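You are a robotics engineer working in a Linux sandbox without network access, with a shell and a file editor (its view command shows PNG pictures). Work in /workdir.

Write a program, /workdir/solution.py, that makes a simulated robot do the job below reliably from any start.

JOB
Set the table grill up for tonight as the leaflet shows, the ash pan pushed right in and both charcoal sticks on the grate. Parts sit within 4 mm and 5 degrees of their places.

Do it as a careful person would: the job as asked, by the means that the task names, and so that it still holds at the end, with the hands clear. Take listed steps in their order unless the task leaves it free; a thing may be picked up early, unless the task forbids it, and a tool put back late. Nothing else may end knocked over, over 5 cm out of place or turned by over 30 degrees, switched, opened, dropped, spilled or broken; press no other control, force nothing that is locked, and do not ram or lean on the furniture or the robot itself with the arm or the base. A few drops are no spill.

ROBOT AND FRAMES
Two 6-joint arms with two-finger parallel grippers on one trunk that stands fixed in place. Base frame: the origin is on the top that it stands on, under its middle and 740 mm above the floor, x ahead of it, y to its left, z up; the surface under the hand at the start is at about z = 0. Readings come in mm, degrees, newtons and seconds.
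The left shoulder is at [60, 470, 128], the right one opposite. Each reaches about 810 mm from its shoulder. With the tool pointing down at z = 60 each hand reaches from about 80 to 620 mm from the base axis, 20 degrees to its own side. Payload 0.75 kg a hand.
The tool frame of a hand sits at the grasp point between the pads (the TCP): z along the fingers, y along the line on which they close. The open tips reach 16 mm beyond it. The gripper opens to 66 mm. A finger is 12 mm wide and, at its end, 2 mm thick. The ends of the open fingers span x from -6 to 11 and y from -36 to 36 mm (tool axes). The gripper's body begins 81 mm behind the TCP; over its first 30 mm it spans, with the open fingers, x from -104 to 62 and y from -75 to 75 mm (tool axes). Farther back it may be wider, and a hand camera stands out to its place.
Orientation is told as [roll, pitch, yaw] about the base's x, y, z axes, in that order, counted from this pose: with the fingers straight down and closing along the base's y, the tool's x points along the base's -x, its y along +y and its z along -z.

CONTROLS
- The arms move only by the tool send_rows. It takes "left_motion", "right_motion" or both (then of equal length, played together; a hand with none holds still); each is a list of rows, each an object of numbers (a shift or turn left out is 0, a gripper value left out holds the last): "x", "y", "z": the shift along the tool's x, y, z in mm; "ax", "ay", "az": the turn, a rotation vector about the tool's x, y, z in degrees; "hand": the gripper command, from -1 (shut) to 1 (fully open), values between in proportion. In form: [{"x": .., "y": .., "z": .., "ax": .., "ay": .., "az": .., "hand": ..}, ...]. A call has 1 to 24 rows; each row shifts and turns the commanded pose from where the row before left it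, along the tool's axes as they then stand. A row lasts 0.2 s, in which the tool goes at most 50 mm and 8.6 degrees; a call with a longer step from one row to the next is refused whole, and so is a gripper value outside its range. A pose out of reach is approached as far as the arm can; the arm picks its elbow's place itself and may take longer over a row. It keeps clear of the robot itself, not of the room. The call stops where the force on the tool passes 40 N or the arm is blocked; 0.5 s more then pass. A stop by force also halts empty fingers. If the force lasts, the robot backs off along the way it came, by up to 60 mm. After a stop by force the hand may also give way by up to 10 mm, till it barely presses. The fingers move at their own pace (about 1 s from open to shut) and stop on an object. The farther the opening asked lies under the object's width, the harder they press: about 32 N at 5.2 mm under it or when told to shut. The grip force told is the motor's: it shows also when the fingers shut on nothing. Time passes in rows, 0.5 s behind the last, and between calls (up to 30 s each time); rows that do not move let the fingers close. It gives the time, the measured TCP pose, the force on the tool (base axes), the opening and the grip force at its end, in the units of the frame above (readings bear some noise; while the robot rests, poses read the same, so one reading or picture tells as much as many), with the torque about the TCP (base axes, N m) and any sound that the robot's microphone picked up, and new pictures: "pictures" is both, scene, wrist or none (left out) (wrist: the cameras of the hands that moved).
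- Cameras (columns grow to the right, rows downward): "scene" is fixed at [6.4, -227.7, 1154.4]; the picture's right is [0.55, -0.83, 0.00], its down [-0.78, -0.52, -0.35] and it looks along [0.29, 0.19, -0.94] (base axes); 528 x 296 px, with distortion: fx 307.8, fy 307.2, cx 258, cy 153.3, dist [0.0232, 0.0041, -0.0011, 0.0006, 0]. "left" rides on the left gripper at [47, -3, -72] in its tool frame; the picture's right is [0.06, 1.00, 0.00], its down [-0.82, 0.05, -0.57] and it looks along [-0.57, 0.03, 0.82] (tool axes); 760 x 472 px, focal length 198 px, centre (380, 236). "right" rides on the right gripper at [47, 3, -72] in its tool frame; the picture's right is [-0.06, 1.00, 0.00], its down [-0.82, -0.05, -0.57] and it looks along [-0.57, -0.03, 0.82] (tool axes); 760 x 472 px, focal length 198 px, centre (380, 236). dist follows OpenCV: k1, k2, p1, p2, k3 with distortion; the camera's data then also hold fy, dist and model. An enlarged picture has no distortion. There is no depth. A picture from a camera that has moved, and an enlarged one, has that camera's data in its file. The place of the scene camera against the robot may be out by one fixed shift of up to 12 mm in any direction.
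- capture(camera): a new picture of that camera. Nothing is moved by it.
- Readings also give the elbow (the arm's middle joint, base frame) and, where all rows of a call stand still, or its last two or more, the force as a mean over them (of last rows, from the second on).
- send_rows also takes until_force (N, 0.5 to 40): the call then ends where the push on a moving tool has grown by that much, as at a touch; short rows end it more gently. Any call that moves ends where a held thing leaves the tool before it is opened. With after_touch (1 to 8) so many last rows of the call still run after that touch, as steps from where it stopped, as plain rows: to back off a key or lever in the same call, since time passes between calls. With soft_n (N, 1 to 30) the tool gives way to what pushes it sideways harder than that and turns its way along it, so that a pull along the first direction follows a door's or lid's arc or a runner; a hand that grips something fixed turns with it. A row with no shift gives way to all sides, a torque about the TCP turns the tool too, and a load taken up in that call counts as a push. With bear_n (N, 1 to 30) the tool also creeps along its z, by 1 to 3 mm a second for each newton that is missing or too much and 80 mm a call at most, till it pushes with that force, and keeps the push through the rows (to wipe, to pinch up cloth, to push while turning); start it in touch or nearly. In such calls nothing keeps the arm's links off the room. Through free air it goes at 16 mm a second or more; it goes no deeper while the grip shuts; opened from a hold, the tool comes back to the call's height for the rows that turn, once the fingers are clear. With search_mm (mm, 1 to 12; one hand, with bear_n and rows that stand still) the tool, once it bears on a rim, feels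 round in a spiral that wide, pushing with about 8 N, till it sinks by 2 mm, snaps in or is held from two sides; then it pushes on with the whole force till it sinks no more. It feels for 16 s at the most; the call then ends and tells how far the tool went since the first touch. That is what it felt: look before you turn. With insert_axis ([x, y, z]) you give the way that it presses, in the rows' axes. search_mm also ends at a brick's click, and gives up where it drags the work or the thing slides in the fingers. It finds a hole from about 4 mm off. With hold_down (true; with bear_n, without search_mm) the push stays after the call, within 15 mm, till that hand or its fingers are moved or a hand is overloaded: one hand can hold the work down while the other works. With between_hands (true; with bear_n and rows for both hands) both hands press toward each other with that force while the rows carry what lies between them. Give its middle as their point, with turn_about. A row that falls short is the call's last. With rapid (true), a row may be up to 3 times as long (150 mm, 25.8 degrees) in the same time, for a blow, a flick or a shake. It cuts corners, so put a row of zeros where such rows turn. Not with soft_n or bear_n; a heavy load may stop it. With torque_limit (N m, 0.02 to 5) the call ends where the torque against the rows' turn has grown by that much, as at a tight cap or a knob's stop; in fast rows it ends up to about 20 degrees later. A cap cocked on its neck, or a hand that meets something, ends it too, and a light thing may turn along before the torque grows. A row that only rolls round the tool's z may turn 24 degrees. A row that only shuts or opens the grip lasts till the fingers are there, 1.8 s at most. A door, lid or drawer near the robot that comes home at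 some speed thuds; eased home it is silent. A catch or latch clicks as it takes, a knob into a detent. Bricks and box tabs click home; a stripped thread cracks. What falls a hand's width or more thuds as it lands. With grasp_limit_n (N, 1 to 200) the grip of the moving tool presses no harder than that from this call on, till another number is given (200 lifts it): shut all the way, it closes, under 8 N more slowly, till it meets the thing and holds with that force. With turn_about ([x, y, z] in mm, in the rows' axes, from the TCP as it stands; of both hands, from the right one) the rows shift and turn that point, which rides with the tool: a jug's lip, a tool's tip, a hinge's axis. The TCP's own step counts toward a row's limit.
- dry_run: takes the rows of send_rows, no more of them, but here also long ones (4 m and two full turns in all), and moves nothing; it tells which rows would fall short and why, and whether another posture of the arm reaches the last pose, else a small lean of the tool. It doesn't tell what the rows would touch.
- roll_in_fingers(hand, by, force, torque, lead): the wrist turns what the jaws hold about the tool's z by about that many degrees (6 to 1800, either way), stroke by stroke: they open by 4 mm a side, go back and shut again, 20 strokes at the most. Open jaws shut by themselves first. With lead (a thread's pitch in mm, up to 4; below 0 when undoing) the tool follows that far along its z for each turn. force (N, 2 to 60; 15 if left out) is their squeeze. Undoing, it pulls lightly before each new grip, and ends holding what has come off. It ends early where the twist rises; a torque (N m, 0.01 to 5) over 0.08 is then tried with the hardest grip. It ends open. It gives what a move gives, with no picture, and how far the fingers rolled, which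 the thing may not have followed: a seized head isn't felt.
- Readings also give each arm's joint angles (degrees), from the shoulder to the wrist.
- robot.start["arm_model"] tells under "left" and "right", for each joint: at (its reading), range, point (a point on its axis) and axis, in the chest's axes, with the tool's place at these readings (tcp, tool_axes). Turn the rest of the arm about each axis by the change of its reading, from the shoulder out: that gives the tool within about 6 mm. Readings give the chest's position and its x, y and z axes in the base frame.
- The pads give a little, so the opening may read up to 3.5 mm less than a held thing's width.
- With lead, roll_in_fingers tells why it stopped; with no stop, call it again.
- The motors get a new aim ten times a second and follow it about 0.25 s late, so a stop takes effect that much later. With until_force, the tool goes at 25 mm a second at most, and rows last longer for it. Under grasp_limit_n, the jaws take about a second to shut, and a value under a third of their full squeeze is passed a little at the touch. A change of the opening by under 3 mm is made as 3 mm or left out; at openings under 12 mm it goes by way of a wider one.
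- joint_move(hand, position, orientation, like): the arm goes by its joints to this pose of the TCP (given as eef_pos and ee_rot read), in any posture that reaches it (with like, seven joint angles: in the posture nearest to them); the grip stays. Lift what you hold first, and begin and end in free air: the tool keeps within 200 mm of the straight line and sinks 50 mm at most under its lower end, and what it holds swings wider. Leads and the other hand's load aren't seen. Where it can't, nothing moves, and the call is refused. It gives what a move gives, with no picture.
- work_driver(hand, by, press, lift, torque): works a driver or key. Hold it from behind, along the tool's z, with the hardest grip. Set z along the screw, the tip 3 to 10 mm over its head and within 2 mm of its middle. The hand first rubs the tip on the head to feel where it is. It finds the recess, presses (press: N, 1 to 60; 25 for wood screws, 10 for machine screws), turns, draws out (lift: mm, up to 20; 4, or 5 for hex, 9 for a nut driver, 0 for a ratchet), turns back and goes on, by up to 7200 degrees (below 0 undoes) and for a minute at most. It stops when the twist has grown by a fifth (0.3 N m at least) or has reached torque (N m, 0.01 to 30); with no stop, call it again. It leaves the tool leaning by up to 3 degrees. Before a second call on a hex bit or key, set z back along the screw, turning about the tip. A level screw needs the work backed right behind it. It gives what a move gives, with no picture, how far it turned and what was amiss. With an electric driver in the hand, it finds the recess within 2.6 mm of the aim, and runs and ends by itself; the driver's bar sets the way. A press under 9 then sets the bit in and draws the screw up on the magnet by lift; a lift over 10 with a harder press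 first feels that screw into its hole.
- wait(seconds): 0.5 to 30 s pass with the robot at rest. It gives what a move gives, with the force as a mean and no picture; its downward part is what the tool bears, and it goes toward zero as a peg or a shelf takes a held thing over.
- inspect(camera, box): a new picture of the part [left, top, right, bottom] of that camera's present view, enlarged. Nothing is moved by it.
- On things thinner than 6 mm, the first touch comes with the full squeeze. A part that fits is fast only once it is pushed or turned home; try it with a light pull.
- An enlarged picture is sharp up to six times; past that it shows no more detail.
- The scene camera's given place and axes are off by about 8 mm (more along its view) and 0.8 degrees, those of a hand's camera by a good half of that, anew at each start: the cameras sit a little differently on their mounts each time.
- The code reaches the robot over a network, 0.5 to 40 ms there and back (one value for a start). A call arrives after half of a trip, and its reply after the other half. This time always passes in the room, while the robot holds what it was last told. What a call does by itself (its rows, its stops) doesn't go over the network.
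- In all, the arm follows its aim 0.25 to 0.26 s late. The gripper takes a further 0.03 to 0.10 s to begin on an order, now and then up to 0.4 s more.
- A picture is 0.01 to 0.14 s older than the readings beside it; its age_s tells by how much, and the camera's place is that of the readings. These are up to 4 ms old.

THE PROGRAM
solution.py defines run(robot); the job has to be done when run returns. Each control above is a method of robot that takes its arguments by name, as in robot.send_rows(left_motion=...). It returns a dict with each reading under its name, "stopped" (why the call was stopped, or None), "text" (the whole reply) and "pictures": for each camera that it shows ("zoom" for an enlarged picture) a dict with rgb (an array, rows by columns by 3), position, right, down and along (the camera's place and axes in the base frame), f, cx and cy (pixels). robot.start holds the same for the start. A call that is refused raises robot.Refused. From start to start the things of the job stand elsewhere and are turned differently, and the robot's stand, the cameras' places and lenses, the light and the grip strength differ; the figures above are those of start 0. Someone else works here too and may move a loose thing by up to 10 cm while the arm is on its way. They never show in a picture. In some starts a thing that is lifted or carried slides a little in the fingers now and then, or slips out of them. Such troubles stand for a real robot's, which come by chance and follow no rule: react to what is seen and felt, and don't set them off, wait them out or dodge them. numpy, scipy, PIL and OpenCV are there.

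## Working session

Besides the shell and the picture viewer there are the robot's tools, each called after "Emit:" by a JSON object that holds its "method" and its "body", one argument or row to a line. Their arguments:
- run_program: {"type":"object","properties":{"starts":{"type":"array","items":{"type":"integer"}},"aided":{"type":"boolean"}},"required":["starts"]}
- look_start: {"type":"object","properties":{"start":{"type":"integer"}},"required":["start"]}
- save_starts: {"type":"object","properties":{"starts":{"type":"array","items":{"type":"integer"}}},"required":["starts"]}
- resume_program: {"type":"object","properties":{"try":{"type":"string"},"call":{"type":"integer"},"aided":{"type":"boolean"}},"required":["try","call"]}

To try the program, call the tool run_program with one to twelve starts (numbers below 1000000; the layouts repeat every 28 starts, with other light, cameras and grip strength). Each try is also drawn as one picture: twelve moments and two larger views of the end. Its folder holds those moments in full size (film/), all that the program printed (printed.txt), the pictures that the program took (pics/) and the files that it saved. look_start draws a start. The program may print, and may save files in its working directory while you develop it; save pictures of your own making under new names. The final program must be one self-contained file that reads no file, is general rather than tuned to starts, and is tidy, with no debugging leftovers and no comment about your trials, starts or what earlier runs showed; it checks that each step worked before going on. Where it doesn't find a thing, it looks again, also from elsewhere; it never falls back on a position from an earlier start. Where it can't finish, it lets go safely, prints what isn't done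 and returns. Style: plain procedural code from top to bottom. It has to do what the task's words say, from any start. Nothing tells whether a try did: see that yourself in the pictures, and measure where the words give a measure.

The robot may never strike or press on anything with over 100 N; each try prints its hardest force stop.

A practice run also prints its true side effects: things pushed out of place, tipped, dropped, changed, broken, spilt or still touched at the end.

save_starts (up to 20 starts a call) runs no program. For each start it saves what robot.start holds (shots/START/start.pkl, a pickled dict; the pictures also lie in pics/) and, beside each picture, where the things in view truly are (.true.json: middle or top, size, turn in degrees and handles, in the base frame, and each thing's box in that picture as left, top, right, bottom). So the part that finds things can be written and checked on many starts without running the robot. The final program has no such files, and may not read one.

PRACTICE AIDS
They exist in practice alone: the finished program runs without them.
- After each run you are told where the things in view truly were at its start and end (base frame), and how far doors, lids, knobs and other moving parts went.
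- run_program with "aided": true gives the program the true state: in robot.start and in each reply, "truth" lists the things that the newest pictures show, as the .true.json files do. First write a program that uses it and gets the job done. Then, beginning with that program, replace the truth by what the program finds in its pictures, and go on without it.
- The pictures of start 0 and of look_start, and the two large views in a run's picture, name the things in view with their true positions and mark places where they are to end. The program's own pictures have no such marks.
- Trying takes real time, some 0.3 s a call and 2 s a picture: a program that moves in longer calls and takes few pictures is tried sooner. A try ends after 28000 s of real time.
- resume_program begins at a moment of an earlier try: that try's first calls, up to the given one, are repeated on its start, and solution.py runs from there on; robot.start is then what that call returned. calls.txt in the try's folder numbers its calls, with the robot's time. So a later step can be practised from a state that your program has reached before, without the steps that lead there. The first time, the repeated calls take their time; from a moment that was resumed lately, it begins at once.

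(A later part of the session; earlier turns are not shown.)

```bash
cd /workdir; cat src/20_arm.py src/50_motion.py src/40_room.py
```

```text
# ---------------------------------------------------------------- the arms' geometry

HANDS = ("left", "right")
SIDE = {"left": 1, "right": -1}
OTHER = {"left": "right", "right": "left"}
DOWN = pose(rotation=np.diag([-1.0, 1.0, -1.0]))
LOWEST = np.array([-110, -85, 19, -130, 12, -170])
HIGHEST = np.array([140, 67, 168, 130, 123, 170])
UPPER_ARM, ELBOW_OFFSET, FOREARM, HAND_LENGTH = 300.0, 59.55, 300.0, 199.8
HEAVINESS = {"pan": 0.05, "grate": 0.45, "stick": 0.08, "rail": 0.12, "guard": 0.15, "rack": 0.12}   # what a load adds to the arm's sag


def kind_of(name):
    return name.split()[0]


def heaviness(name):
    return HEAVINESS[kind_of(name)] if name else 0.0


def lowest_with(load):
    """The joints' lower limits under a load: on a nearly straight arm, its friction would read as a force that stops it."""
    return LOWEST + (0, 0, 30 * heaviness(load), 0, 0, 0)


def shoulder(hand):
    return np.array([60.0, 470.0 * SIDE[hand], 128.0])


def joint_frames(hand, q):
    """The frames behind the six joints, and the tool's."""
    s = -SIDE[hand]
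    links = [pose(shoulder(hand)) @ turn(2, s * q[0]), turn(1, q[1]), shift(ELBOW_OFFSET, 0, UPPER_ARM) @ turn(1, q[2]),
             shift(z=FOREARM) @ turn(2, s * q[3]), turn(1, q[4]), turn(2, s * q[5]), shift(z=HAND_LENGTH)]
    return list(itertools.accumulate(links, np.matmul))


def tool_at(hand, q):
    return joint_frames(hand, q)[-1]


def jacobian(hand, q):
    """The step of the tool for one degree of each joint."""
    frames, s = joint_frames(hand, q), -SIDE[hand]
    axes = np.array([F[:3, 1] if k in (1, 2, 4) else s * F[:3, 2] for k, F in enumerate(frames[:6])])
    return np.c_[np.radians(np.cross(axes, [frames[6][:3, 3] - F[:3, 3] for F in frames[:6]])), axes].T


def postures(hand, T):
    """The joint angles for an array of tool poses, and which of them are within reach."""
    s = -SIDE[hand]
    x, y, z = np.moveaxis(T[..., :3, 3] - HAND_LENGTH * T[..., :3, 2] - shoulder(hand), -1, 0)
    upper, offset = np.hypot(UPPER_ARM, ELBOW_OFFSET), np.arctan2(ELBOW_OFFSET, UPPER_ARM)
    bend = np.arccos(np.clip((x * x + y * y + z * z - upper ** 2 - FOREARM ** 2) / (2 * upper * FOREARM), -1, 1))
    waist, elbow = np.arctan2(y, x), bend + offset
    lift = np.arctan2(np.hypot(x, y), z) - offset - np.arctan2(FOREARM * np.sin(bend), upper + FOREARM * np.cos(bend))
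    cw, sw, cp, sp = (f(a)[..., None] for a in (waist, lift + elbow) for f in (np.cos, np.sin))
    outward, across = cw * T[..., 0, :3] + sw * T[..., 1, :3], cw * T[..., 1, :3] - sw * T[..., 0, :3]
    under, along = cp * outward - sp * T[..., 2, :3], sp * outward + cp * T[..., 2, :3]
    q = np.degrees(np.stack([s * waist, lift, elbow, s * np.arctan2(across[..., 2], under[..., 2]),
                             np.arccos(np.clip(along[..., 2], -1, 1)), s * np.arctan2(along[..., 1], -along[..., 0])], -1))
    return q, ((q >= LOWEST) & (q <= HIGHEST)).all(-1)


def posture(hand, T):
    """The joint angles that put the tool at T, or None if it is out of reach."""
    q, reached = postures(hand, T)
    return q if reached else None


def strain(hand, ways, load=None):
    """How near the joints come to their limits along each way of tool poses; infinite if too near."""
    q = postures(hand, ways)[0]
    slack = (np.minimum(q - lowest_with(load), HIGHEST - q) / (10, 8, 6, 10, 3, 10)).min((-1, -2))
    smooth = np.abs(q - q[..., :1, :]).max((-1, -2)) < 120
    return np.where((slack > 1) & smooth, 3 / np.maximum(slack, 1) ** 2, np.inf)


def camera_mount(hand):
    """The nominal pose of a hand's camera in its tool frame."""
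    s = SIDE[hand]
    right, down = unit(np.array([0.0597 * s, 0.9982, 0])), np.array([-0.817, 0.0487 * s, -0.5745])
    along = unit(np.cross(right, down))
    return pose((47.5, -2.85 * s, -71.6), np.c_[right, np.cross(along, right), along])


# ---------------------------------------------------------------- moving

def read_tool(reply, hand):
    return pose(reply[hand + "_eef_pos"], Rotation.from_euler("xyz", reply[hand + "_ee_rot"], degrees=True).as_matrix()) @ DOWN


def note(reply):
    """Takes over a reply's readings; the pose and the joint angles make up for each other's rounding."""
    for hand, arm in ARMS.items():
        joints = np.delete(reply[hand + "_joint angles"], 2)
        J = jacobian(hand, joints)
        arm["read"] = joints + np.linalg.solve(J.T @ J + np.eye(6), J.T @ step_between(tool_at(hand, joints), read_tool(reply, hand)))
        arm["q"] = arm["read"] + arm["offsets"]
        arm["width"], arm["force"] = reply[hand + "_gripper_width"], np.array(reply[hand + "_ft_force"])
        if arm["holds"]:
            WHERE[arm["holds"]] = tool_of(hand) @ inv(arm["grasp"])
    return reply


def wake(robot):
    ROBOT["link"] = robot
    for notes in (WHERE, MOUNTED, FAILED, MISSED):
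        notes.clear()
    for hand in HANDS:
        ARMS[hand] = {"offsets": np.zeros(6), "mount": camera_mount(hand), "holds": None, "grasp": None,
                      "learnt": np.zeros((3, 6)), "command": read_tool(robot.start, hand), "sure": False, "plan": None, "exit": None,
                      "lens": new_view(robot.start["pictures"][hand], None)}
    note(robot.start)


def take_command(hand):
    """Makes the commanded pose known, by commanding the posture that the arm is in."""
    arm = ARMS[hand]
    q = arm["read"] + lead(hand, arm["read"], np.zeros(6, int))
    T = tool_at(hand, q)
    angles = Rotation.from_matrix((T @ DOWN)[:3, :3]).as_euler("xyz", degrees=True)
    with contextlib.suppress(ROBOT["link"].Refused):
        reply = note(ROBOT["link"].joint_move(hand=hand, position=T[:3, 3].tolist(), orientation=angles.tolist(), like=np.insert(q, 2, 0).tolist()))
        arm["command"], arm["sure"] = T, not reply["stopped"]


def lead(hand, q, way):
    """How far the command must lead each joint, against its load and, in the way it goes, its friction."""
    arm, frames = ARMS[hand], joint_frames(hand, q)
    elbow, wrist = ((frames[k][:3, 3] - shoulder(hand)) @ frames[0][:3, 0] / 1000 for k in (2, 3))
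    load = -(1 + heaviness(arm["holds"])) * np.array([0, 0.94 * elbow + 2.06 * wrist, 1.55 * (wrist - elbow), 0, 0, 0])
    friction = np.array([0.16, 0.17, 0.33, 0.14, 0.18, 0.2]) + np.array([0, 0.56, 0.22, 0, 0, 0]) * np.abs(load)
    return load + way * friction + arm["learnt"][way, range(6)]


def send(hand, aims, width=None, **options):
    """Commands the tool through the poses `aims`, a row each unless a step is too long for one."""
    arm, rows = ARMS[hand], []
    for aim in aims:
        whole, start = step_between(arm["command"], aim), arm["command"]
        count = int(max(np.linalg.norm(whole[:3]) / 48, np.linalg.norm(whole[3:]) / 8.3)) + 1
        for k in range(count):
            following = nudge(start, whole * (k + 1) / count)
            rows.append(dict(zip(("x", "y", "z", "ax", "ay", "az"), step_between(np.eye(4), inv(arm["command"]) @ following).tolist())))
            arm["command"] = following
    if width is not None:
        rows[0]["hand"] = float(np.clip(width / 33 - 1, -1, 1))
    for first in range(0, len(rows), 24):
        reply = note(ROBOT["link"].send_rows(**{hand + "_motion": rows[first:first + 24]}, **options))
        if reply["stopped"]:
            arm["command"] = read_tool(reply, hand)
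            for each in ARMS.values():
                each["sure"] = False
            raise Trouble(f"the {hand} arm was {reply['stopped'].split(';')[0]}")
    return reply


def drive(hand, path, width=None, free=True):
    """Goes through the postures of a path. In free air, what the joints fall short by is learnt."""
    arm = ARMS[hand]
    wanted, learnt, aims = [arm["read"]] + [q - arm["offsets"] for q in path], arm["learnt"], []
    learnt *= np.exp(-np.abs(wanted[-1] - wanted[0]) / 40)
    for k, q in enumerate(wanted[1:], 1):
        change = q - wanted[max(k - 3, 0)]
        way = (np.sign(change) * (np.abs(change) > (0.05, 0.08, 0.08, 0.06, 0.06, 0.08))).astype(int)
        aims.append(tool_at(hand, q + lead(hand, q, way)))
    send(hand, aims, width)
    drove(hand, wanted, way, free)  #dev
    if free:
        learnt[way, range(6)] += (0.3 if len(path) > 1 else 0.5) * np.clip(wanted[-1] - arm["read"], -0.4, 0.4) * (way != 0)
        learnt[0] = (learnt[1] + learnt[-1]) / 2
        np.clip(learnt, -0.7, 0.7, out=learnt)


def travel(hand, goal, width=None):
    """Takes the arm to a posture by a free way."""
    arm = ARMS[hand]
    if not arm["sure"]:
        take_command(hand)
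    corners = [arm["q"]] + route(hand, arm["q"], goal, max(arm["width"], width or 0), around(hand), load_of(hand))
    drive(hand, [q for a, b in zip(corners, corners[1:]) for q in joint_path(a, b)], width)
    arm["sure"] &= bool(np.abs(arm["q"] - goal).max() < 1.2)


def glide(hand, T, step=12.0, width=None, free=True):
    """Takes the tool to T in a straight line, `step` mm a row."""
    path = line_path(hand, tool_of(hand), T, step)
    if path is None:
        raise Trouble(f"out of the {hand} arm's reach")
    drive(hand, path, width, free)


def ease(hand, T, stretch=14.0, free=True):
    """Takes the tool slowly to T in short stretches; False as soon as something holds it back."""
    start = tool_of(hand)
    whole = step_between(start, T)
    count = int(np.linalg.norm(whole[:3]) / stretch) + 1
    for k in range(count):
        aim = nudge(start, whole * (k + 1) / count)
        for _ in range(3):
            glide(hand, aim, 4, free=free)
            log("ease", step_between(tool_of(hand), aim), ARMS[hand]["force"])  #dev
            if step_between(tool_of(hand), aim)[:3] @ unit(whole[:3]) < 5:
                break
        else:
            return False
    return True


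def misfit(thing, A, B):
    """How far a thing's points at A lie from those at B at most: across, and in height."""
    moves = np.abs(apply(A, thing["points"]) - apply(B, thing["points"]))
    return np.array([np.hypot(moves[:, 0], moves[:, 1]).max(), moves[:, 2].max()])


def settle(hand, T, limit, height=2.5):
    """Corrects the tool's pose in free air till its load, or else its fingers, are within limits of where T has them."""
    thing, grasp = load_of(hand) or (FINGERS[1], np.eye(4))
    for _ in range(4):
        if np.all(misfit(thing, tool_of(hand) @ inv(grasp), T @ inv(grasp)) < (limit, height)):
            break
        glide(hand, T)


def set_jaws(hand, width, **options):
    send(hand, [ARMS[hand]["command"]], width, **options)


# ---------------------------------------------------------------- what is where, and what is in the way

ROBOT = {}   # "link": the robot's controls
ARMS = {}    # hand -> its posture, calibration, last command and load
WHERE = {}   # name of a thing -> its pose
MOUNTED = []   # the parts that sit in or on the body
FAILED = []   # (hand, tool pose) of the grasps that did not work
MISSED = []   # (name, pose) of each part that was not seen where it should have been


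def model_of(name):
    return MODELS[kind_of(name)]


def tool_of(hand):
    return tool_at(hand, ARMS[hand]["q"])


def camera_of(hand):
    return tool_of(hand) @ ARMS[hand]["mount"]


def gap(first, A, second, B, enough=60):
    """How far two shells at A and B are apart at least; beyond `enough` it is only estimated."""
    relative = inv(A) @ B
    rough = np.linalg.norm(apply(relative, second["middle"]) - first["middle"]) - first["radius"] - second["radius"]
    if rough > enough:
        return rough
    return min(heights(first["planes"], apply(relative, second["points"])).max(0).min(),
               heights(second["planes"], apply(inv(relative), first["points"])).max(0).min())


def hand_shells(T, width):
    return [(PALM, T)] + [(FINGERS[side], T @ shift(y=side * width / 2)) for side in (-1, 1)]


def link_shells(hand, q):
    frames = joint_frames(hand, q)
    return [(UPPER_LINK, frames[1]), (FORE_LINK, frames[2])]


def arm_shells(hand):
    arm = ARMS[hand]
    return link_shells(hand, arm["q"]) + hand_shells(tool_of(hand), arm["width"])


def fixtures():
    return [(STAND, np.eye(4))] + [(ARM_BASE, pose(shoulder(hand) * (1, 1, 0))) for hand in HANDS]


def obstacles(layout, without=()):
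    return fixtures() + [(model_of(name), T) for name, T in layout.items() if name not in without]


def load_of(hand):
    arm = ARMS[hand]
    return (model_of(arm["holds"]), arm["grasp"]) if arm["holds"] else None


def around(hand):
    """Everything that an arm must keep clear of."""
    return obstacles(WHERE, [ARMS[hand]["holds"]]) + arm_shells(OTHER[hand])


def clearance(shells, others, enough=60):
    return min([enough] + [gap(first, A, second, B, enough) for first, A in shells for second, B in others])


def wall_gap(shells):
    """How far shells keep from where walls may stand: behind the leaflet, and at the table's right end."""
    points = np.vstack([apply(T, first["points"]) for first, T in shells])
    x, y = WHERE["leaflet"][:2, 3] if "leaflet" in WHERE else (565, 600)
    return min(x + 95 - points[:, 0].max(), points[:, 1].min() - min(y - 1180, -610), 790 - points[:, 1].max())


def height_of(shells):
    return min(apply(T, first["points"])[:, 2].min() for first, T in shells)


def room_for(hand, q, width, others, load=None, enough=60):
    """The least gap between the arm in posture q, with its load (model, grasp), and everything else.
    The lowest 50 mm over the table count as taken, since a thing may have been moved there."""
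    T, links = tool_at(hand, q), link_shells(hand, q)
    moving = hand_shells(T, width) + ([(load[0], T @ inv(load[1]))] if load else [])
    return min(clearance(moving, others + links[:1], enough), clearance(links[1:], others, enough),
               wall_gap(moving + links) + 10, max(height_of(moving) - 50, 0.3 * height_of(moving)))


def joint_path(start, end, pace=1.0):
    """Postures from start to end, one for each row, easing in and out."""
    count = int(np.ceil(np.abs((end - start) / (3.2, 3.2, 4.5, 6, 6, 7)).max() / pace)) + 1
    times = np.cumsum([0.4] + [1] * (count - 1) + [0.6, 0.25])
    return list(start + np.outer(times / times[-1], end - start))


def line_path(hand, start, end, step=12.0):
    """Postures along the straight line between two tool poses, or None if it leaves the reach."""
    whole = step_between(start, end)
    count = int(np.ceil(max(np.linalg.norm(whole[:3]) / step, np.linalg.norm(whole[3:]) / 4, 1)))
    path = [posture(hand, nudge(start, whole * (k + 1) / count)) for k in range(count)]
    return None if any(q is None for q in path) or np.abs(np.diff(path + path[-1:], axis=0)).max() > 40 else path


def route(hand, start, goal, width, others, load=None, margin=22):
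    """Corner postures of a free way between two postures."""
    ends = [(tool_at(hand, q), room_for(hand, q, width, others, load, margin)) for q in (start, goal)]
    lowest = lowest_with(ARMS[hand]["holds"]) + (0, 0, 6, 0, 0, 0)

    def free(a, b):
        path = joint_path(a, b, 0.7)
        for k in RNG.permutation(len(path)):
            T = tool_at(hand, path[k])
            needed = min([margin] + [room - 2.5 + 0.2 * np.linalg.norm((T - end)[:2, 3]) for end, room in ends])
            if room_for(hand, path[k], width, others, load, margin) < needed:
                return False
        return True

    def raised(q, by, inward):
        T = tool_at(hand, q)
        q = posture(hand, shift(*(unit(shoulder(hand) - T[:3, 3])[:2] * inward), by) @ T)
        return q if q is not None and q[2] > lowest[2] else None

    if free(start, goal):
        return [goal]
    lifts = [(by, inward) for by in (30, 70, 110, 150, 200, 250) for inward in (0, 40, 90, 150)]
    sides = [[q] + [up for lift in lifts for up in [raised(q, *lift)] if up is not None and free(q, up)] for q in (start, goal)]
    pairs = sorted(itertools.product(*sides), key=lambda pair: tool_at(hand, pair[0])[2, 3] + tool_at(hand, pair[1])[2, 3])
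    for a, b in pairs[1:]:
        if free(a, b):
            return [q for q in (a, b) if q is not start and q is not goal] + [goal]
    for _ in range(60):
        a, b = (side[RNG.integers(len(side))] for side in sides)
        between = np.clip((a + b) / 2 + RNG.normal(size=6) * (15, 12, 12, 10, 15, 40) - (0, 20, 0, 0, 0, 0), lowest, HIGHEST)
        if free(a, between) and free(between, b):
            return [a, between, b, goal]
    if margin > 12:
        return route(hand, start, goal, width, others, load, 12)
    raise Unreachable(f"no free way for the {hand} arm")
```

```bash
cd /workdir; cat src/75_plan.py src/70_survey.py; cat dev/harness.py dev/dv.py dev/show.py dev/cmp.py
```

```text
# ---------------------------------------------------------------- planning how to move a part

PAD = shift(2, 0, 10)   # the middle of the pads' working ends, in the tool frame


def new_grip(at, tips, closing, tilts, lean, jaws, cost=0, roll=0):
    """A way to hold a thing: where the pads go, how low their tips reach, the direction in which they close, how the
    tool may tilt about that direction and lean across it, the openings for coming, holding and leaving, and how far
    the gripped faces are rolled from upright."""
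    return dict(zip(("open", "shut", "free"), jaws), at=at, tips=tips, closing=closing, tilts=tilts, lean=lean, cost=cost, roll=roll)


GRIPS = {
    "pan": [new_grip((0, -66), 8, 90, range(-60, 1, 10), 10, (34, 14, 26))]
    + [new_grip((x, 0), 7, 90, (-30, -15, 0, 15, 30), 0, (24, 2, 16), 2) for x in (-49, 49)],
    "grate": [new_grip((0, 0), 18, 90, range(-40, 41, 10), 20, (30, 8, 22))],
    "stick": [new_grip((0, 0), 11, 90, range(-40, 41, 10), 0, (opening, 35, 44), cost) for opening, cost in ((50, 0), (44, 2))]
    + [new_grip((2 * side, 0), 13, 90, (-20, 0, 20), 0, (41, 30.5, 39), 4, 30 * side) for side in (-1, 1)],
    "rail": [new_grip((0, 0), 2, 0, range(-45, 46, 15), 30, (26, 14, 20))],
    "guard": [new_grip((0, 28.6), 36, 0, range(-45, 46, 15), 30, (30, 3, 16))],
    "tipped guard": [new_grip((x, 0), 30, 90, (-60, -45, -30), 0, (20, 3, 14)) for x in (-122, 122)],
    "rack": [new_grip((0, -6), 10, 90, range(-30, 31, 10), 0, (32, 27, 32))],
}
SEATS = {   # where each kind of part belongs, in the body's frame
    "pan": [shift(0, -29.5, SLOT_FLOOR)], "grate": [shift(z=LEDGE)], "stick": [shift(x, 0, LEDGE + 8) for x in (-56, 56)],
    "rail": [shift(0, y, NOTCH_FLOOR) for y in (37, -37)], "guard": [shift(0, 43.4, RIM)], "rack": [shift(z=119)],
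}
WAYS_IN = {   # the shifts from its seat through which a part is brought in
    "pan": [(0, -142, 3.5), (0, -124, 3.5), (0, -70, 3.5), (0, -12, 2.5)], "grate": [(0, 0, 90), (0, 0, 72), (0, 0, 8)],
    "stick": [(0, 0, 78), (0, 0, 12)], "rail": [(0, 0, 32), (0, 0, 12)], "guard": [(0, 0, 46), (0, 0, 26), (0, 0, 14)],
    "rack": [(0, 0, 45), (0, 0, 17)],
}
WAY_DOWN = np.array([shift(z=z) for z in (55, 8, 0)])
HAND_OVER = 3.0   # what it costs to set a part down and take it again


def grasp_pose(grip, tilt, flip, lean=0):
    """The tool's pose in the frame of the thing that it takes. Leaning, it keeps its lower finger off the table."""
    t, a = np.radians([abs(tilt), abs(lean)])
    dip = (6 * np.cos(t) + 5 * np.sin(t)) * np.cos(a)
    back = max(0, 0.5 + (grip["open"] / 2 + 2) * np.sin(a) - grip["tips"]) / np.cos(a)
    return (shift(*grip["at"], grip["tips"] + dip) @ turn(2, grip["closing"]) @ turn(0, lean + grip["roll"]) @ shift(z=back)
            @ turn(1, tilt) @ turn(2, flip) @ DOWN @ inv(PAD))


@functools.cache
def grasps_of(kind, most_lean):
    """Each grasp has the tool's pose on the resting part ("taking") and once the jaws have squared the part ("held")."""
    return [dict(grip, hand=hand, cost=grip["cost"] + (tilt / 35) ** 2 + (lean / 10) ** 2,
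                 taking=grasp_pose(grip, tilt, flip, lean), held=grasp_pose(grip, tilt, flip))
            for hand in HANDS for grip in GRIPS[kind] for tilt in grip["tilts"] for flip in (0, 180)
            for lean in range(-30, 31, 5) if abs(lean) <= min(most_lean, grip["lean"])]


def twins(kind, T):
    """The poses in which a part looks and fits the same."""
    return [T @ turn(2, angle) for angle in range(0, 360, TURNS.get(kind, 360))]


def usual_seat(name):
    return SEATS[kind_of(name)][name.endswith("2")]


def built_up_to(name, B):
    """The body at B, with the parts of the leaflet's earlier steps in their seats."""
    earlier = [other for other in PARTS[:PARTS.index(name)] if kind_of(other) != kind_of(name)]
    return {"body": B, **{other: B @ usual_seat(other) for other in earlier}}


def free_seats(kind):
    taken = [WHERE[name] for name in MOUNTED if kind_of(name) == kind]
    return [seat for seat in SEATS[kind] if all(apart(WHERE["body"] @ seat, T)[0] > 20 for T in taken)]


def ways_in(kind, seats):
    """The poses, in the body's frame, through which a part may get to one of the seats."""
    return np.array([[shift(*step) @ twin for step in WAYS_IN[kind]] + [twin] for seat in seats for twin in twins(kind, seat)])


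def way_to_grasp(T, back=60):
    """The tool's poses on its way to a grasp at T: it comes from above and along its fingers, in their plane."""
    away = unit((0, 0, 1) - T[..., 2:3, 1] * T[..., :3, 1] - T[..., :3, 2])
    way = np.repeat(T[..., None, :, :], 3, -3)
    way[..., :3, 3] += np.array([back, back / 2, 0])[:, None] * away[..., None, :]
    return way


def hand_clear(tools, width, others, fingers, palm):
    return all(clearance(shells[:1], others, palm) >= palm and clearance(shells[1:], others, fingers) >= fingers
               and height_of(shells[:1]) > palm for T in tools[::-1] for shells in [hand_shells(T, width)])


def finger_room(name):
    """How far the fingers keep from everything while they put a part in."""
    return 5 if name == "pan" else 0.5


def arm_clear(hand, tools, others):
    for q, reached, T in zip(*postures(hand, tools), tools):
        shells, links = hand_shells(T, 66), link_shells(hand, q)
        if not reached or clearance(links[1:], others, 12) < 12 or clearance(shells, links[:1], 8) < 8 or wall_gap(shells + links) < 0:
            return False
    return True


def can_pick(name, grasp, T, layout):
    others, tools = obstacles(layout, [name]), way_to_grasp(T @ grasp["taking"])
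    parts, lifted = [(model_of(other), layout[other]) for other in PARTS if other in layout and other != name], shift(z=30) @ T
    return (hand_clear(tools, grasp["open"], others, 2.5, 8) and arm_clear(grasp["hand"], tools, others)
            and (name == "pan" or clearance([(model_of(name), lifted)], parts, 0) > -3))


def can_put(name, grasp, way, layout, touching):
    """Whether a held part can go along a way, coming near only the things in `touching`, and the hand can leave it there."""
    others, tools = obstacles(layout, [name]), np.vstack([way @ grasp["held"], way_to_grasp(way[-1] @ grasp["held"], 30)[:2]])
    part = [(model_of(name), T) for T in way]
    return (hand_clear(tools, grasp["free"], others, finger_room(name), 9) and arm_clear(grasp["hand"], tools, others)
            and clearance(part, obstacles(layout, [name] + touching), 6) >= 6 and wall_gap(part) > 15)


def tipped(name):
    return name == "guard" and tilt_of(WHERE[name]) > 60


def pick_options(name, T, most_lean):
    """The grasps within reach for a part at T, the cheapest first."""
    options = [dict(grasp, cost=grasp["cost"] + strain(grasp["hand"], way_to_grasp(tool), name)
                    + 5 * sum(hand == grasp["hand"] and max(apart(tool, other)) < 15 for hand, other in FAILED))
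               for grasp in grasps_of("tipped guard" if tipped(name) else kind_of(name), most_lean) for tool in [T @ grasp["taking"]]]
    return sorted((grasp for grasp in options if np.isfinite(grasp["cost"])), key=lambda grasp: grasp["cost"])


def direct_move(name):
    """The best grasp, with its way, that takes a part to a free seat in one go; or None."""
    ways = WHERE["body"] @ ways_in(kind_of(name), free_seats(kind_of(name)))
    plans = [dict(grasp, cost=grasp["cost"] + extra, way=way) for grasp in pick_options(name, WHERE[name], 10) if not tipped(name)
             for way, extra in zip(ways, strain(grasp["hand"], ways @ grasp["held"], name)) if np.isfinite(extra)]
    return next((plan for plan in sorted(plans, key=lambda plan: plan["cost"])
                 if can_pick(name, plan, WHERE[name], WHERE) and can_put(name, plan, plan["way"], WHERE, ["body"] + MOUNTED)), None)


def ways_to_pick(name, layout):
    """The grasps by which a part can be taken from where it lies, each in its least leaning form."""
    found = []
    for grasp in pick_options(name, layout[name], 30):
        known = any(grasp["hand"] == other["hand"] and np.allclose(grasp["held"], other["held"]) for other in found)
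        if not known and can_pick(name, grasp, layout[name], layout):
            found.append(grasp)
    return found


def move_aside(name, firsts, body, keep_out):
    """One of the grasps `firsts`, with a way that sets the part down on a free spot, if possible one from which it can
    go to its seat once the body stands at `body`; or None."""
    if not firsts:
        return None
    kind, thing, grill = kind_of(name), model_of(name), built_up_to(name, body)
    ways = body @ ways_in(kind, free_seats(kind))
    seconds = [grasp for grasp in grasps_of(kind, 0) if any(can_put(name, grasp, way, dict(grill, leaflet=WHERE["leaflet"]), list(grill))
                                                            for way in ways[np.isfinite(strain(grasp["hand"], ways @ grasp["held"], name))])]
    spots = np.array([on_table(*row) for row in RNG.uniform((40, -600, -180), (600, min(WHERE["leaflet"][1, 3] + 150, 500), 180), (9000, 3))])
    spots = spots[is_free(thing, spots, obstacles(WHERE, [name]) + keep_out, 18)]
    there = np.array([grasp["cost"] + strain(grasp["hand"], spots[:, None] @ (WAY_DOWN @ grasp["held"]), name) for grasp in firsts])
    onward = np.array([grasp["cost"] + strain(grasp["hand"], way_to_grasp(spots @ grasp["held"]), name) for grasp in seconds]
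                      + [12 + np.linalg.norm(spots[:, :2, 3] - body[:2, 3], axis=1) / 50])
    costs = there.min(0) + onward.min(0) + np.linalg.norm(spots[:, :2, 3] - WHERE[name][:2, 3], axis=1) / 400
    for k in np.argsort(costs)[:np.isfinite(costs).sum()]:
        way = spots[k] @ WAY_DOWN
        if wall_gap([(thing, spots[k])]) > 50 and (onward[:, k].min() >= 12 or any(
                can_pick(name, grasp, spots[k], {**WHERE, **grill}) for grasp, cost in zip(seconds, onward[:, k]) if cost < 12)):
            for n in np.argsort(there[:, k])[:np.isfinite(there[:, k]).sum()]:
                if can_put(name, firsts[n], way, WHERE, []):
                    return dict(firsts[n], way=way)
    return None


def is_free(thing, spots, others, margin):
    """On which of many spots a thing keeps a margin from all others, as seen from above."""
    low, cell = np.array([-400, -1000]), 4
    plan = np.full((500, 350), 255, np.uint8)
    for other, T in others:
        points = apply(T, other["points"])
        cv2.fillConvexPoly(plan, cv2.convexHull(((points[points[:, 2] < 200, :2] - low) / cell).astype(np.int32)), 0)
    room = cv2.distanceTransform(plan, cv2.DIST_L2, 3) * cell
    outline = np.unique(np.round(thing["points"][:, :2] / 10), axis=0) * 10
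    cells = ((outline @ spots[:, :2, :2].transpose(0, 2, 1) + spots[:, None, :2, 3] - low) / cell).astype(int)
    return room[cells[..., 1], cells[..., 0]].min(1) > margin


# ---------------------------------------------------------------- finding the things

PARTS = ("pan", "grate", "stick 1", "stick 2", "rail 1", "rail 2", "guard", "rack")
TABLE = (-150, 786, -720, 768)


def loose_parts():
    return [name for name in PARTS if name not in MOUNTED]


def clearest(views, thing, T, count):
    """Those views that show most of a thing at T, and largest."""
    def worth(view):
        seen = apply(inv(view["camera"]) @ T, visible_edges(view, thing, T)[:, :3])
        return (1 / seen[:, 2]).sum()
    return sorted(views, key=worth, reverse=True)[:count]


def find_body(views):
    """Where the body stands and which way round, from views whose poses are still some degrees off."""
    body, area, fits = MODELS["body"], (-48, 768, -504, 504), []
    for view in views:
        for _, T in proposals("body", table_map([view], area, RIM)[0], area, np.eye(4), RIM, 2):
            fit = locate(body, [view], T, spread(T, 2, 1.5, view["camera"]) + spread(T, (6, 6, 10), (2.5, 2.5, 3)))
            if fit["match"] > 0.75 and fit["count"] > 300:
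                fits.append(flat(fit["pose"]))
    if not fits:
        raise Trouble("the grill's body was not found")
    return min(fits, key=lambda T: sum(min(apart(T, other)[0], 80) for other in fits))


def sightings_of(name, views, shifts, turns):
    T, thing = WHERE[name], model_of(name)
    fits = [(view, name, locate(thing, [view], T, spread(T, shifts, turns, view["camera"])))
            for view in screened(views, name) if len(visible_edges(view, thing, T)) > 0.12 * len(thing["edges"])]
    return [(view, name, fit) for view, name, fit in fits if fit["match"] > 0.62]


def calibrate_on_body(views):
    for shifts, turns in ((7, 2.8), (2, 0.6)):
        sightings = sightings_of("body", views, shifts, turns)
        if any(sum(view["hand"] == hand for view, _, _ in sightings) < 3 for hand in HANDS):
            raise Trouble("the grill's body was not seen often enough")
        both = [sum(refine(MODELS["body"], [view], T, T, spread(T, 1, 0.3))["match"] for view, _, fit in sightings
                    for T in [fit["pose"] @ turn(2, angle)]) for angle in (0, 180)]
        calibrate(sightings)
        WHERE["body"] = WHERE["body"] @ turn(2, 180 * np.argmax(both))
        for view in views:
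            aim_view(view)


def find_leaflet(views):
    """The leaflet stands somewhere along the back of the table and faces the robot."""
    leaflet, views, fits = MODELS["leaflet"], screened(views, "leaflet"), []
    for y in range(-600, 721, 110):
        T = on_table(630, y, -90)
        T = locate(leaflet, clearest(views, leaflet, T, 4), T, spread(T, (45, 50, 0.1), (0.05, 0.05, 5)))["pose"]
        fits.append(refine(leaflet, views, T, T, spread(T, (4, 4, 0.1), (0.05, 0.05, 2))))
    best = max(fits, key=lambda fit: (fit["match"] - 0.4) * fit["count"])
    if best["match"] < 0.58:
        raise Trouble("the leaflet was not found")
    return flat(best["pose"])


def candidates(name, views, area, rest=np.eye(4), count=6):
    """Poses at which a part may lie on the table, with their merits, the best first."""
    kind, thing, views, found = kind_of(name), model_of(name), screened(views, name), []
    for score, T in proposals(kind, table_map(views, area, LEVELS[kind])[0], area, rest, LEVELS[kind], count):
        fit = locate(thing, clearest(views, thing, T, 4), T, spread(T, (4, 4, 0.3), (0.1, 0.1, 5 if kind == "stick" else 3)))
        if clearance([(thing, fit["pose"])], [(model_of(other), place) for other, place in WHERE.items() if other != name]) > -4:
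            found.append((score + fit["match"] * min(1, fit["count"] / 40), fit["pose"]))
    return sorted(found, key=lambda pair: -pair[0])


def scan(hand, target, distance, lowest, unlike=()):
    travel(hand, viewpoint(hand, target, distance, lowest, unlike), 66)
    return look(hand)


def sweep(hand, scatter):
    """Pictures of a hand's half of the table, from places that vary by `scatter`."""
    views = []
    for x, y in np.array([(380, 480), (600, 250), (100, 230), (380, 20)]) * (1, SIDE[hand]) + RNG.uniform(-scatter, scatter, (4, 2)):
        with contextlib.suppress(Unreachable):
            views.append(scan(hand, (x, y, 0), 460, 310))
    park(hand)
    return views + [look(hand)] * (len(views) < 4)


def survey(scatter):
    """Looks the table over with both hands, calibrates them on the grill's body and finds everything."""
    WHERE.clear()
    views = []
    for hand in HANDS:
        views += sweep(hand, scatter)
        ARMS[hand]["mount"] = ARMS[hand]["fitted mount"] = fit_mount(hand, [view for view in views if view["hand"] == hand])
    WHERE["body"] = find_body([aim_view(view) for view in views])
    for hand in HANDS:
        used = []
        for _ in range(3):
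            views.append(scan(hand, WHERE["body"][:3, 3] + (0, 0, 70), 350, 300, used))
            used.append(ARMS[hand]["q"])
        park(hand)
    calibrate_on_body(views)
    WHERE["leaflet"] = find_leaflet(views)
    for name in ("pan", "grate", "rack", "rail 1", "rail 2", "stick 1", "stick 2", "guard"):
        found = candidates(name, views, TABLE)
        log("found", name, [(round(merit, 2), T[:2, 3].round()) for merit, T in found[:3]])  #dev
        if found and found[0][0] > 1.15:
            WHERE[name] = found[0][1]




import pickle, time as _time
np.set_printoptions(precision=1, suppress=True, linewidth=200)
_LOG = {"n": 0, "calls": 0, "t": 0, "file": None, "seen": {}}
def _packed(view):
    if "id" not in view["kept"]:
        _LOG["n"] += 1; view["kept"]["id"] = _LOG["n"]
    return view["kept"]["id"]
def _dump(f, rec):
    with open(f, "ab") as f: pickle.dump(rec, f)
def log(*a):
    if _LOG["file"] is None: _LOG["file"] = open("log.txt", "w")
    if len(a) > 2 and isinstance(a[2], dict) and "match" in a[2]:
        tag, name, fit, T, view = a
        _dump("fits.pkl", dict(tag=tag, name=name, fit=fit, prior=T, id=_packed(view), where=dict(WHERE), hand=view["hand"], width=view["widths"][view["hand"]], holds=ARMS[view["hand"]]["holds"],
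                               tool=tool_at(view["hand"], view["read"][view["hand"]] + ARMS[view["hand"]]["offsets"]), camera=view["camera"], mounted=list(MOUNTED)))
        a = (tag, name, "#%d" % _packed(view), "%.2f/%.2f/%d" % (fit["match"], fit["worst"], fit["count"]), step_between(np.eye(4), inv(T) @ fit["pose"]))
    print("%d t%.0f" % (_LOG["calls"], _LOG["t"]), *a, file=_LOG["file"], flush=True)
def drove(hand, wanted, way, free):
    arm = ARMS[hand]; q = wanted[-1]
    _dump("drives.pkl", dict(hand=hand, q=q, read=arm["read"], way=way, lead=lead(hand, q, way), holds=arm["holds"], grasp=arm["grasp"], free=free, start=wanted[0], rows=len(wanted) - 1, call=_LOG["calls"], force=arm["force"]))
_note, _look, _run = note, look, run
def note(reply):
    _LOG["calls"] += 1; _LOG["t"] = reply.get("time", 0); _LOG["truth"] = reply.get("truth")
    if reply.get("stopped"): log("STOP", reply["stopped"], reply["text"][:300].replace("\n", " | "))
    return _note(reply)
_new_view = new_view
def new_view(picture, camera, screens=()):
    view = _new_view(picture, camera, screens)
    view["kept"]["png"] = cv2.imencode(".jpg", picture["rgb"], [cv2.IMWRITE_JPEG_QUALITY, 97])[1]
    return view
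def look(hand, names=()):
    if _LOG["t"] > 1900: raise SystemExit("dev time cap")
    view = _look(hand, names)
    _dump("views.pkl", dict(id=_packed(view), wall=_time.time(), time=_LOG["t"], rgb=view["kept"].pop("png"), f=view["f"], centre=view["centre"], hand=hand, read=view["read"], width=view["widths"][hand], widths=view["widths"], camera=view["camera"],
                            truth=_LOG.get("truth"), call=_LOG["calls"], where=dict(WHERE), mounted=list(MOUNTED), arms={h: {k: a.get(k) for k in ("offsets", "mount", "holds", "grasp")} for h, a in ARMS.items()}))
    return view
def run(robot):
    t0 = _time.process_time()
    try: _run(robot)
    finally:
        import resource; log("cpu", _time.process_time() - t0, resource.getrusage(0).ru_maxrss // 1000)
        _dump("end.pkl", (robot.start.get("truth"), robot.capture(camera="scene").get("truth")))
from sol import *
import pickle,json,time,sys
np.set_printoptions(precision=2,suppress=True,linewidth=170)
def unpack(p):
    if p is None: return None
    p=dict(p); p['rgb']=cv2.imdecode(p['rgb'],1); return p
def read_pose(r,h): return pose(r[h+'_eef_pos'],Rotation.from_euler('xyz',r[h+'_ee_rot'],degrees=True).as_matrix())@DOWN
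def draw(view,items,sc=1,im=None):
    if im is None: im=cv2.resize(np.clip(view['image'],0,255).astype('u1')[:,:,::-1],None,fx=sc,fy=sc,interpolation=cv2.INTER_CUBIC)
    for it in items:
        th,T=it[:2]; col=it[2] if len(it)>2 else (0,255,0)
        e=visible_edges(view,th,T)
        for u in (project(view,apply(inv(view['camera'])@T,e[:,:3]))+.5)*sc: cv2.rectangle(im,(int(u[0]),int(u[1])),(int(u[0])+(sc>1),int(u[1])+1),col,-1)
    return im
def tile(ims,cols,out='/tmp/m.png',sc=1):
    ims=[cv2.resize(i,None,fx=sc,fy=sc,interpolation=cv2.INTER_AREA) for i in ims] if sc!=1 else ims
    h=max(i.shape[0] for i in ims);w=max(i.shape[1] for i in ims); M=np.zeros(((len(ims)+cols-1)//cols*h,cols*w,3),np.uint8)
    for k,i in enumerate(ims): M[k//cols*h:][:i.shape[0],k%cols*w:][:,:i.shape[1]]=i
    cv2.imwrite(out,M)
KIND={'table grill body':'body','ash pan':'pan','fire grate':'grate','charcoal stick':'stick','steel rail':'rail','wind guard':'guard','grill rack':'rack','leaflet':'leaflet'}
def true_pose(t):
    T=on_table(*t['centre'][:2],t['yaw'])
    return T@shift(y=34) if t['name']=='grill rack' else T
def load_survey(run):
    truth,V=pickle.load(open(f'/workdir/runs/{run}/survey.pkl','rb'))
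    WHERE.clear()
    for h in HANDS: ARMS[h]=dict(offsets=np.zeros(6),mount=camera_mount(h),holds=None,read=V[0]['read'][h],width=66)
    views=[]
    for v in V:
        w=new_view(unpack(v['picture']),None); w.update(hand=v['hand'],read=v['read'],width=v['width'],tag=v.get('tag')); views.append(w)
    for h in HANDS: ARMS[h]['mount']=ARMS[h]['fitted mount']=fit_mount(h,[v for v in views if v['hand']==h][:4])
    for v in views: aim_view(v)
    T={}
    for t in truth:
        k=KIND[t['name']]; P=true_pose(t)
        if any(kind_of(n)==k and apart(P,Q)[0]<8 for n,Q in T.items()): continue
        T[k if k not in('stick','rail') else k+' %d'%(1+sum(kind_of(n)==k for n in T))]=P
    return T,views
def calibrated(run):
    T,views=load_survey(run); _,W,A=pickle.load(open('/workdir/dev/sv1.pkl','rb'))[run]
    WHERE.update(W); ARMS.update(A)
    for v in views: aim_view(v)
    return T,views
def layout_of(start):
    import glob
    T={}
    for st in (start%28,start%28+28):
      for p in sorted(glob.glob(f'/workdir/shots/{st}/**/*.true.json',recursive=True)):
        d=json.load(open(p)); d=d if isinstance(d,list) else d.get('things',d.get('truth'))
        for t in d:
            if t['name'] not in KIND: continue
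            k=KIND[t['name']]; P=true_pose(t)
            if any(kind_of(n)==k and apart(P,Q)[0]<8 for n,Q in T.items()): continue
            T[k if k not in('stick','rail') else k+' %d'%(1+sum(kind_of(n)==k for n in T))]=P
    if 'leaflet' not in T: T['leaflet']=on_table(680,T['body'][1,3]+400,-90)
    return T
def recs(run,f):
    import glob
    f=open(glob.glob(f'/workdir/runs/*{run}*/{f}.pkl')[-1],'rb')
    while True:
        try: yield pickle.load(f)
        except EOFError: return
def views_of(run): return {r['id']:r for r in recs(run,'views')}
def restore(r):
    WHERE.clear(); WHERE.update(r['where']); MOUNTED[:]=r['mounted']
    for h in HANDS: ARMS[h]=dict(r['arms'][h],read=r['read'][h],q=r['read'][h]+r['arms'][h]['offsets'],width=r.get('widths',{r['hand']:r['width']}).get(h,66),exit=None,plan=None,sure=True,lens=new_view(dict(rgb=np.zeros((472,760,3)),f=198.2,cx=380,cy=236),None))
def view_of(r):
    v=new_view(dict(rgb=cv2.imdecode(r['rgb'],1),f=r['f'],cx=r['centre'][0]+.5,cy=r['centre'][1]+.5),r['camera'])
    v.update(hand=r['hand'],widths=r.get('widths',{r['hand']:r['width'],OTHER[r['hand']]:66}),read=r['read']); return aim_view(v)
def truth_str(r,names=None): return '; '.join('%s %s y%d t%d'%(KIND[t['name']],[int(x) for x in t['centre']],t['yaw'],t['tilt']) for t in r['truth'] or [] if t['name'] in KIND and (not names or KIND[t['name']] in names))
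# show.py RUN id id ... [l,t,r,b] [raw]: overlays
from dv import *
V=views_of(sys.argv[1]); F=list(recs(sys.argv[1],'fits')); ims=[]; crop=[a for a in sys.argv[2:] if ',' in a]
for i in [int(a) for a in sys.argv[2:] if a.isdigit()]:
    sc=2 if crop else 1; restore(V[i]); v=view_of(V[i]); im=draw(v,[],sc)
    for r in F:
        if r['id']==i and 'raw' not in sys.argv:
            WHERE.clear(); WHERE.update(r['where'])
            v['camera']=r['camera']; im=draw(screened([v],r['name'])[0],[(model_of(r['name']),r['fit']['pose'],(0,255,0) if r['name']!='body' else (255,0,255))],sc,im)
    if crop: l,t,rr,b=map(int,crop[0].split(',')); im=im[2*t:2*b,2*l:2*rr].copy()
    cv2.putText(im,str(i),(5,20),0,.7,(0,255,255),2); ims.append(im)
tile(ims,min(len(ims),3 if len(ims)!=4 else 2),sc=.7 if len(ims)>2 and not crop else 1)
# cmp.py RUN kind [first last]: estimate vs truth in the body's frame for load fits
from dv import *
V=views_of(sys.argv[1]); kind=sys.argv[2]; lo,hi=(int(sys.argv[3]),int(sys.argv[4])) if len(sys.argv)>3 else (0,1e9)
np.set_printoptions(precision=1,suppress=True,linewidth=200)
CEN={'rail':(0,0,7),'pan':(0,-0.9,16.5),'guard':(0,0,30),'rack':(0,-34,12),'grate':(0,0,19.5),'stick':(0,0,15.6)}
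for r in recs(sys.argv[1],'fits'):
    if kind_of(r['name'])!=kind or not lo<=r['id']<=hi: continue
    v=V[r['id']]; tr=v['truth'] or []
    b=[t for t in tr if KIND.get(t['name'])=='body']; 
    if not b: continue
    Bt=on_table(*b[0]['centre'][:2],b[0]['yaw']); est=inv(r['where']['body'])@r['fit']['pose']; c=apply(est,CEN[kind])
    if np.abs(c[:2]).max()>260: continue
    ts=[(apply(inv(Bt),t['centre']),wrap(t['yaw']-b[0]['yaw']),t['tilt']) for t in tr if KIND.get(t['name'])==kind]
    if not ts: continue
    t=min(ts,key=lambda t:np.linalg.norm(t[0]-c))
    print(r['id'],r['tag'],r['hand'][0],'holds' if r['holds'] else '', 'f%.0f'%v['f'],'m%.2f'%r['fit']['match'],'est',c,'yaw%.1f tilt%.1f'%(yaw_of(est),tilt_of(est)),'true',t[0],'yaw%.1f tilt%.1f'%t[1:],'err',c-t[0])
```

```bash
cd /workdir; grep -n "guard\|TROUBLE" runs/026_start135/log.txt | grep -v "found\|ease" | cut -c1-150 | head -90
```

```text
29:74 t201 TROUBLE the stick 1 is not where it should be
38:99 t260 observe guard #30 0.75/0.68/409 [ 1.   0.2 -1.   0.3  0.   0.1]
225:348 t644 observe guard #96 0.88/0.82/118 [-0.1  0.4 -1.   0.1 -0.1  0. ]
260:385 t692 aside guard ('right', (0, 28.6), array([-0.3,  0.1, -1. ]), array([ 548.4, -372.7]))
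261:389 t706 observe guard #108 0.82/0.71/304 [-0.2 -0.7 -0.6 -0.4  0.3 -0.1]
262:391 t709 observe guard #109 0.85/0.75/250 [ 0.2 -0.1 -0.4 -0.  -0.  -0. ]
265:394 t712 observe guard #110 0.86/0.80/232 [ 0.4  0.3 -0.6  0.1  0.1 -0. ]
266:395 t714 shut guard [-1.4 -0.5  1. ] 3.0
267:398 t717 load guard #111 0.86/0.85/193 [ 0.1 -1.   0.6 -0.9  0.   0.1]
268:402 t730 load guard #112 0.85/0.80/195 [ 0.1 -0.3  0.4 -0.4 -0.1  0.1]
270:409 t739 observe guard #113 0.89/0.81/248 [-1.   0.3 -0.3 -0.2 -0.2 -0.6]
271:409 t739 plan guard right [ 0.3  0.  -1. ]
272:412 t748 observe guard #114 0.85/0.69/304 [-0.2  0.4 -1.1  0.3 -0.2  0.1]
273:414 t750 observe guard #115 0.81/0.78/243 [-0.1 -0.3 -0.1 -0.4 -0.1  0.1]
276:417 t753 observe guard #116 0.80/0.81/228 [-0.5 -0.1 -0.1  0.2 -0.1 -0. ]
277:418 t755 shut guard [ 0.5  0.7 -0.9] 2.5
278:421 t758 load guard #117 0.88/0.83/180 [ 15.4   1.3   0.3   1.1 -13.7  -0.5]
279:426 t777 load guard #118 0.81/0.73/179 [ 0.4  0.2 -0.3  0.1 -0.3  0.1]
283:429 t788 cross guard #119 0.21/0.05/260 [-10.1  -1.3  -5.1  -0.7   1.4   0.4]
284:433 t791 settled guard [ 0.4 -0.8  0.6 -0.  -0.   0.1]
288:436 t795 load guard #120 0.78/0.71/179 [ 2.2  0.2 -0.2 -0.  -2.8 -0.4]
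290:437 t796 cross guard #121 0.25/0.11/260 [-6.8 -2.4  1.  -0.6  3.   0.2]
291:437 t796 at guard 0 [ 4.1 -4.4  1.1  0.   2.7  0.1] 4.6
292:437 t796 TROUBLE out of the right arm's reach
294:447 t827 load guard #123 0.88/0.84/129 [ 0.1 -0.2  0.1  0.1  0.   0.4]
296:454 t837 observe guard #124 0.81/0.71/233 [ 0.8 -1.7 -1.2 -0.4 -0.1  0.4]
300:477 t892 observe guard #132 0.68/0.65/387 [ 0.5  0.4  0.6  0.2  0.1 -0.1]
316:481 t903 plan guard right [ 0.3  0.  -1. ]
317:483 t910 observe guard #136 0.84/0.68/317 [-2.   0.1 -1.3  0.2 -0.1 -0. ]
318:485 t912 observe guard #137 0.77/0.52/247 [0.4 0.1 0.6 0.2 0.  0.2]
321:488 t916 observe guard #138 0.77/0.78/227 [ 0.  -0.5  0.5 -0.4  0.1 -0.2]
322:489 t917 shut guard [-0.7  0.2 -0.7] 2.5
323:492 t921 load guard #139 0.76/0.77/179 [-0.3  0.1  0.2 -0.1  0.4  0.3]
324:495 t931 load guard #140 0.82/0.82/182 [-0.2  0.9 -0.4  0.9  0.2 -0. ]
328:497 t937 cross guard #141 0.86/0.80/239 [ 1.1 -2.4  0.9 -0.5 -0.3 -0.2]
329:497 t937 merged guard #141 0.86/0.80/239 [ 2.2 -0.4  2.2 -0.5 -0.5 -0. ]
330:498 t939 settled guard [ 0.1  0.   0.6  0.1 -0.1  0.2]
333:500 t941 load guard #142 0.88/0.88/132 [-1.5 -0.3 -1.1 -0.3  0.2  0. ]
335:501 t942 cross guard #143 0.87/0.85/245 [ 0.2 -2.3 -0.6 -0.4 -0.2 -0.1]
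336:501 t942 merged guard #143 0.87/0.85/245 [ 1.5 -0.3  1.2 -0.3 -0.3 -0. ]
337:501 t942 at guard 0 [ 1.4  1.1  0.2  0.5 -0.1  0.3] 0.1
338:505 t946 settled guard [ 0.1  0.1 -0.6 -0.   0.1 -0. ]
341:507 t948 load guard #144 0.87/0.87/133 [-0.8  0.2 -0.5  0.4  0.4 -0.1]
343:508 t949 cross guard #145 0.90/0.86/241 [-1.2 -2.2 -0.7 -0.6 -0.4 -0.1]
344:508 t949 merged guard #145 0.90/0.86/241 [ 0.2 -0.3  1.4 -0.3 -0.4 -0. ]
345:508 t949 at guard 0 [-0.5 -0.3 -0.1 -0.   0.3  0.1] 0.7
346:511 t951 settled guard [-0.4 -0.   0.  -0.1  0.   0.1]
349:513 t953 load guard #146 0.89/0.89/177 [-0.  -0.5  0.2 -0.5 -0.  -0.1]
351:514 t954 cross guard #147 0.86/0.85/163 [-1.3 -1.2 -1.9 -0.   0.2  0. ]
352:514 t954 merged guard #147 0.86/0.85/163 [-0.3  0.  -0.7  0.   0.2 -0. ]
353:514 t954 down guard 0 [-0.1  0.1 -0.3  0.2 -0.1  0.2] 0.5
356:521 t962 observe guard #148 0.84/0.66/528 [-0.6 -0.8  0.8 -1.  -0.  -0.1]
357:521 t962 sits guard [ 0.6  0.8 -0.8  1.   0.   0.1] [1.1 1.4]
401:566 t1055 observe guard #162 0.87/0.78/361 [-0.2 -0.2 -1.   0.3  0.  -0.3]
402:566 t1055 sits guard [ 0.2  0.2  1.  -0.3 -0.   0.3] [1.1 1.2]
```

```bash
cd /workdir; grep -n "tow\|STOP\|TROUBLE\|shut body" runs/026_start162/log.txt | cut -c1-260 | head -70
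```

```text
9:47 t127 tow plan 22 [479.2 101.1] 82 [330.  10.] 15
56:126 t292 shut body [-0.5  0.4  0.6] 21.9
57:127 t294 STOP stopped in row 4 (right hand): the force on the tool passed its limit at 40 N (the readings are from after the stop); the commanded pose is now the measured one time: 293.6 | left_eef_pos: [247.3, 499.6, 329.8] | left_ee_rot: [0.1, 0.1, 0.2] |
59:133 t299 towed [96.9 90.8 -0.2  0.1  0.2 -2.2] [-1.   0.5  0.   0.   0.   0.1]
60:133 t299 tow plan 22 [474.9  95.8] 82 [330.  10.] 15
79:170 t359 shut body [-1.2  0.3 -0.8] 21.9
80:171 t360 STOP stopped in row 4 (right hand): the force on the tool passed its limit at 40 N (the readings are from after the stop); the commanded pose is now the measured one time: 360.5 | left_eef_pos: [245.1, 496.7, 331.6] | left_ee_rot: [-1.2, 0.7, -1.2]
82:177 t366 towed [96.8 91.7 -0.3  0.2  0.2 -2.1] [-1.9  0.4  0.   0.   0.   0.4]
83:177 t366 tow plan 22 [470.7  91.3] 83 [330.  10.] 15
89:186 t377 shut body [-0.5  0.1 -0.4] 21.9
90:187 t378 STOP stopped in row 5 (right hand): the force on the tool passed its limit at 40 N (the readings are from after the stop); the commanded pose is now the measured one time: 378.3 | left_eef_pos: [245.0, 496.7, 331.6] | left_ee_rot: [-1.3, 0.7, -1.2]
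92:193 t384 towed [90.9 86.8 -0.5  0.1  0.2 -1.9] [-2.   0.6  0.   0.   0.   0.3]
93:193 t384 tow plan 22 [461.2  81.2] 83 [330.  10.] 15
99:204 t401 shut body [ 0.4 -0.5 -0. ] 21.9
100:205 t402 tow [-8.8 -1.   0.3 -0.5  1.2 -0.8] [21.5 28.8 -1.1]
101:206 t404 tow [-8.   4.8 -0.1 -0.4  0.9  0.5] [22.3 27.  -1.9]
102:207 t406 tow [-12.9   7.8   0.   -0.2   1.5   1.1] [22.2 22.3 -2.8]
103:208 t408 tow [-12.2   8.5  -0.    0.1   1.3   2.7] [18.3 12.9 -2.9]
104:209 t409 tow [-8.7  3.4 -0.3 -0.1  1.2  3.7] [ 8.  -8.8 -0.5]
105:210 t410 tow [-4.   2.5 -0.4 -0.1  1.4  4.7] [18.3 10.4 -2.3]
106:211 t411 tow [-1.4  1.6 -0.3 -0.2  1.1  5.1] [ 8.6 -9.6 -2.9]
108:217 t417 towed [ 11.6 -10.5  -0.3  -0.    0.1  -6.3] [ 0.4 -2.7  0.   0.   0.  -1.3]
109:217 t417 tow plan 12 [391.6  26.8] 47 [330.  10.] 15
115:227 t433 shut body [-0.8  0.6 -0.8] 21.9
116:228 t434 tow [-7.4 -1.1 -0.4 -0.7  0.8  0.2] [21.4 24.7 -0.1]
117:229 t436 tow [-10.7   4.4  -0.4  -0.8   0.8   1.8] [21.4 22.1 -1. ]
118:230 t437 tow [-13.2   8.9  -0.3  -0.8   1.1   3.4] [22.8 18.2 -0.6]
119:231 t438 tow [-13.4  11.3  -0.4  -0.7   1.2   4.7] [24.1 16.5  0. ]
120:232 t440 tow [-12.8  10.5  -0.7  -0.2   1.2   5.6] [18.4  8.5 -1.3]
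121:233 t441 tow [-8.8 10.4 -0.8  0.4  0.8  6.6] [  4.3 -21.4   0.6]
122:234 t442 tow [-8.9 10.2 -0.6  1.3  0.4  6.9] [ -2.1 -30.    3. ]
124:240 t448 towed [20.  -5.8 -0.7  0.2 -0.  -7.1] [ 3.2  4.3  0.   0.   0.  -0.1]
125:240 t448 tow plan 7 [350.8 -23.7] 19 [330.  10.] 15
131:251 t468 shut body [ 0.5 -0.3  0.3] 21.9
132:252 t470 tow [-2.9  4.9  4.2  0.8  0.3  0.4] [ 17.  -28.7  -3.1]
133:253 t470 tow [-1.5  1.4  3.8  0.5  0.2 -0.6] [ 17.  -28.1  -4.9]
134:254 t471 tow [-1.4  0.8  3.8  0.6  0.2 -0.5] [ 18.3 -28.4  -4. ]
135:255 t472 tow [-1.  -0.1  3.5  0.5  0.5 -0.3] [ 18.3 -27.   -5. ]
136:256 t473 tow [-0.9 -0.3  3.5  0.5  0.5 -0.7] [ 17.2 -26.6  -5. ]
137:257 t474 tow [-0.7 -0.7  3.5  0.5  0.5 -0.7] [ 16.9 -25.   -6.8]
138:258 t474 tow [-0.6 -0.8  3.4  0.5  0.5 -0.8] [ 16.1 -21.8  -8.3]
140:264 t480 towed [ 1.9  1.3  0.2 -0.2  0.4  1. ] [-0.3  1.2  0.   0.   0.   0.2]
369:540 t925 TROUBLE the guard is not where it should be
```

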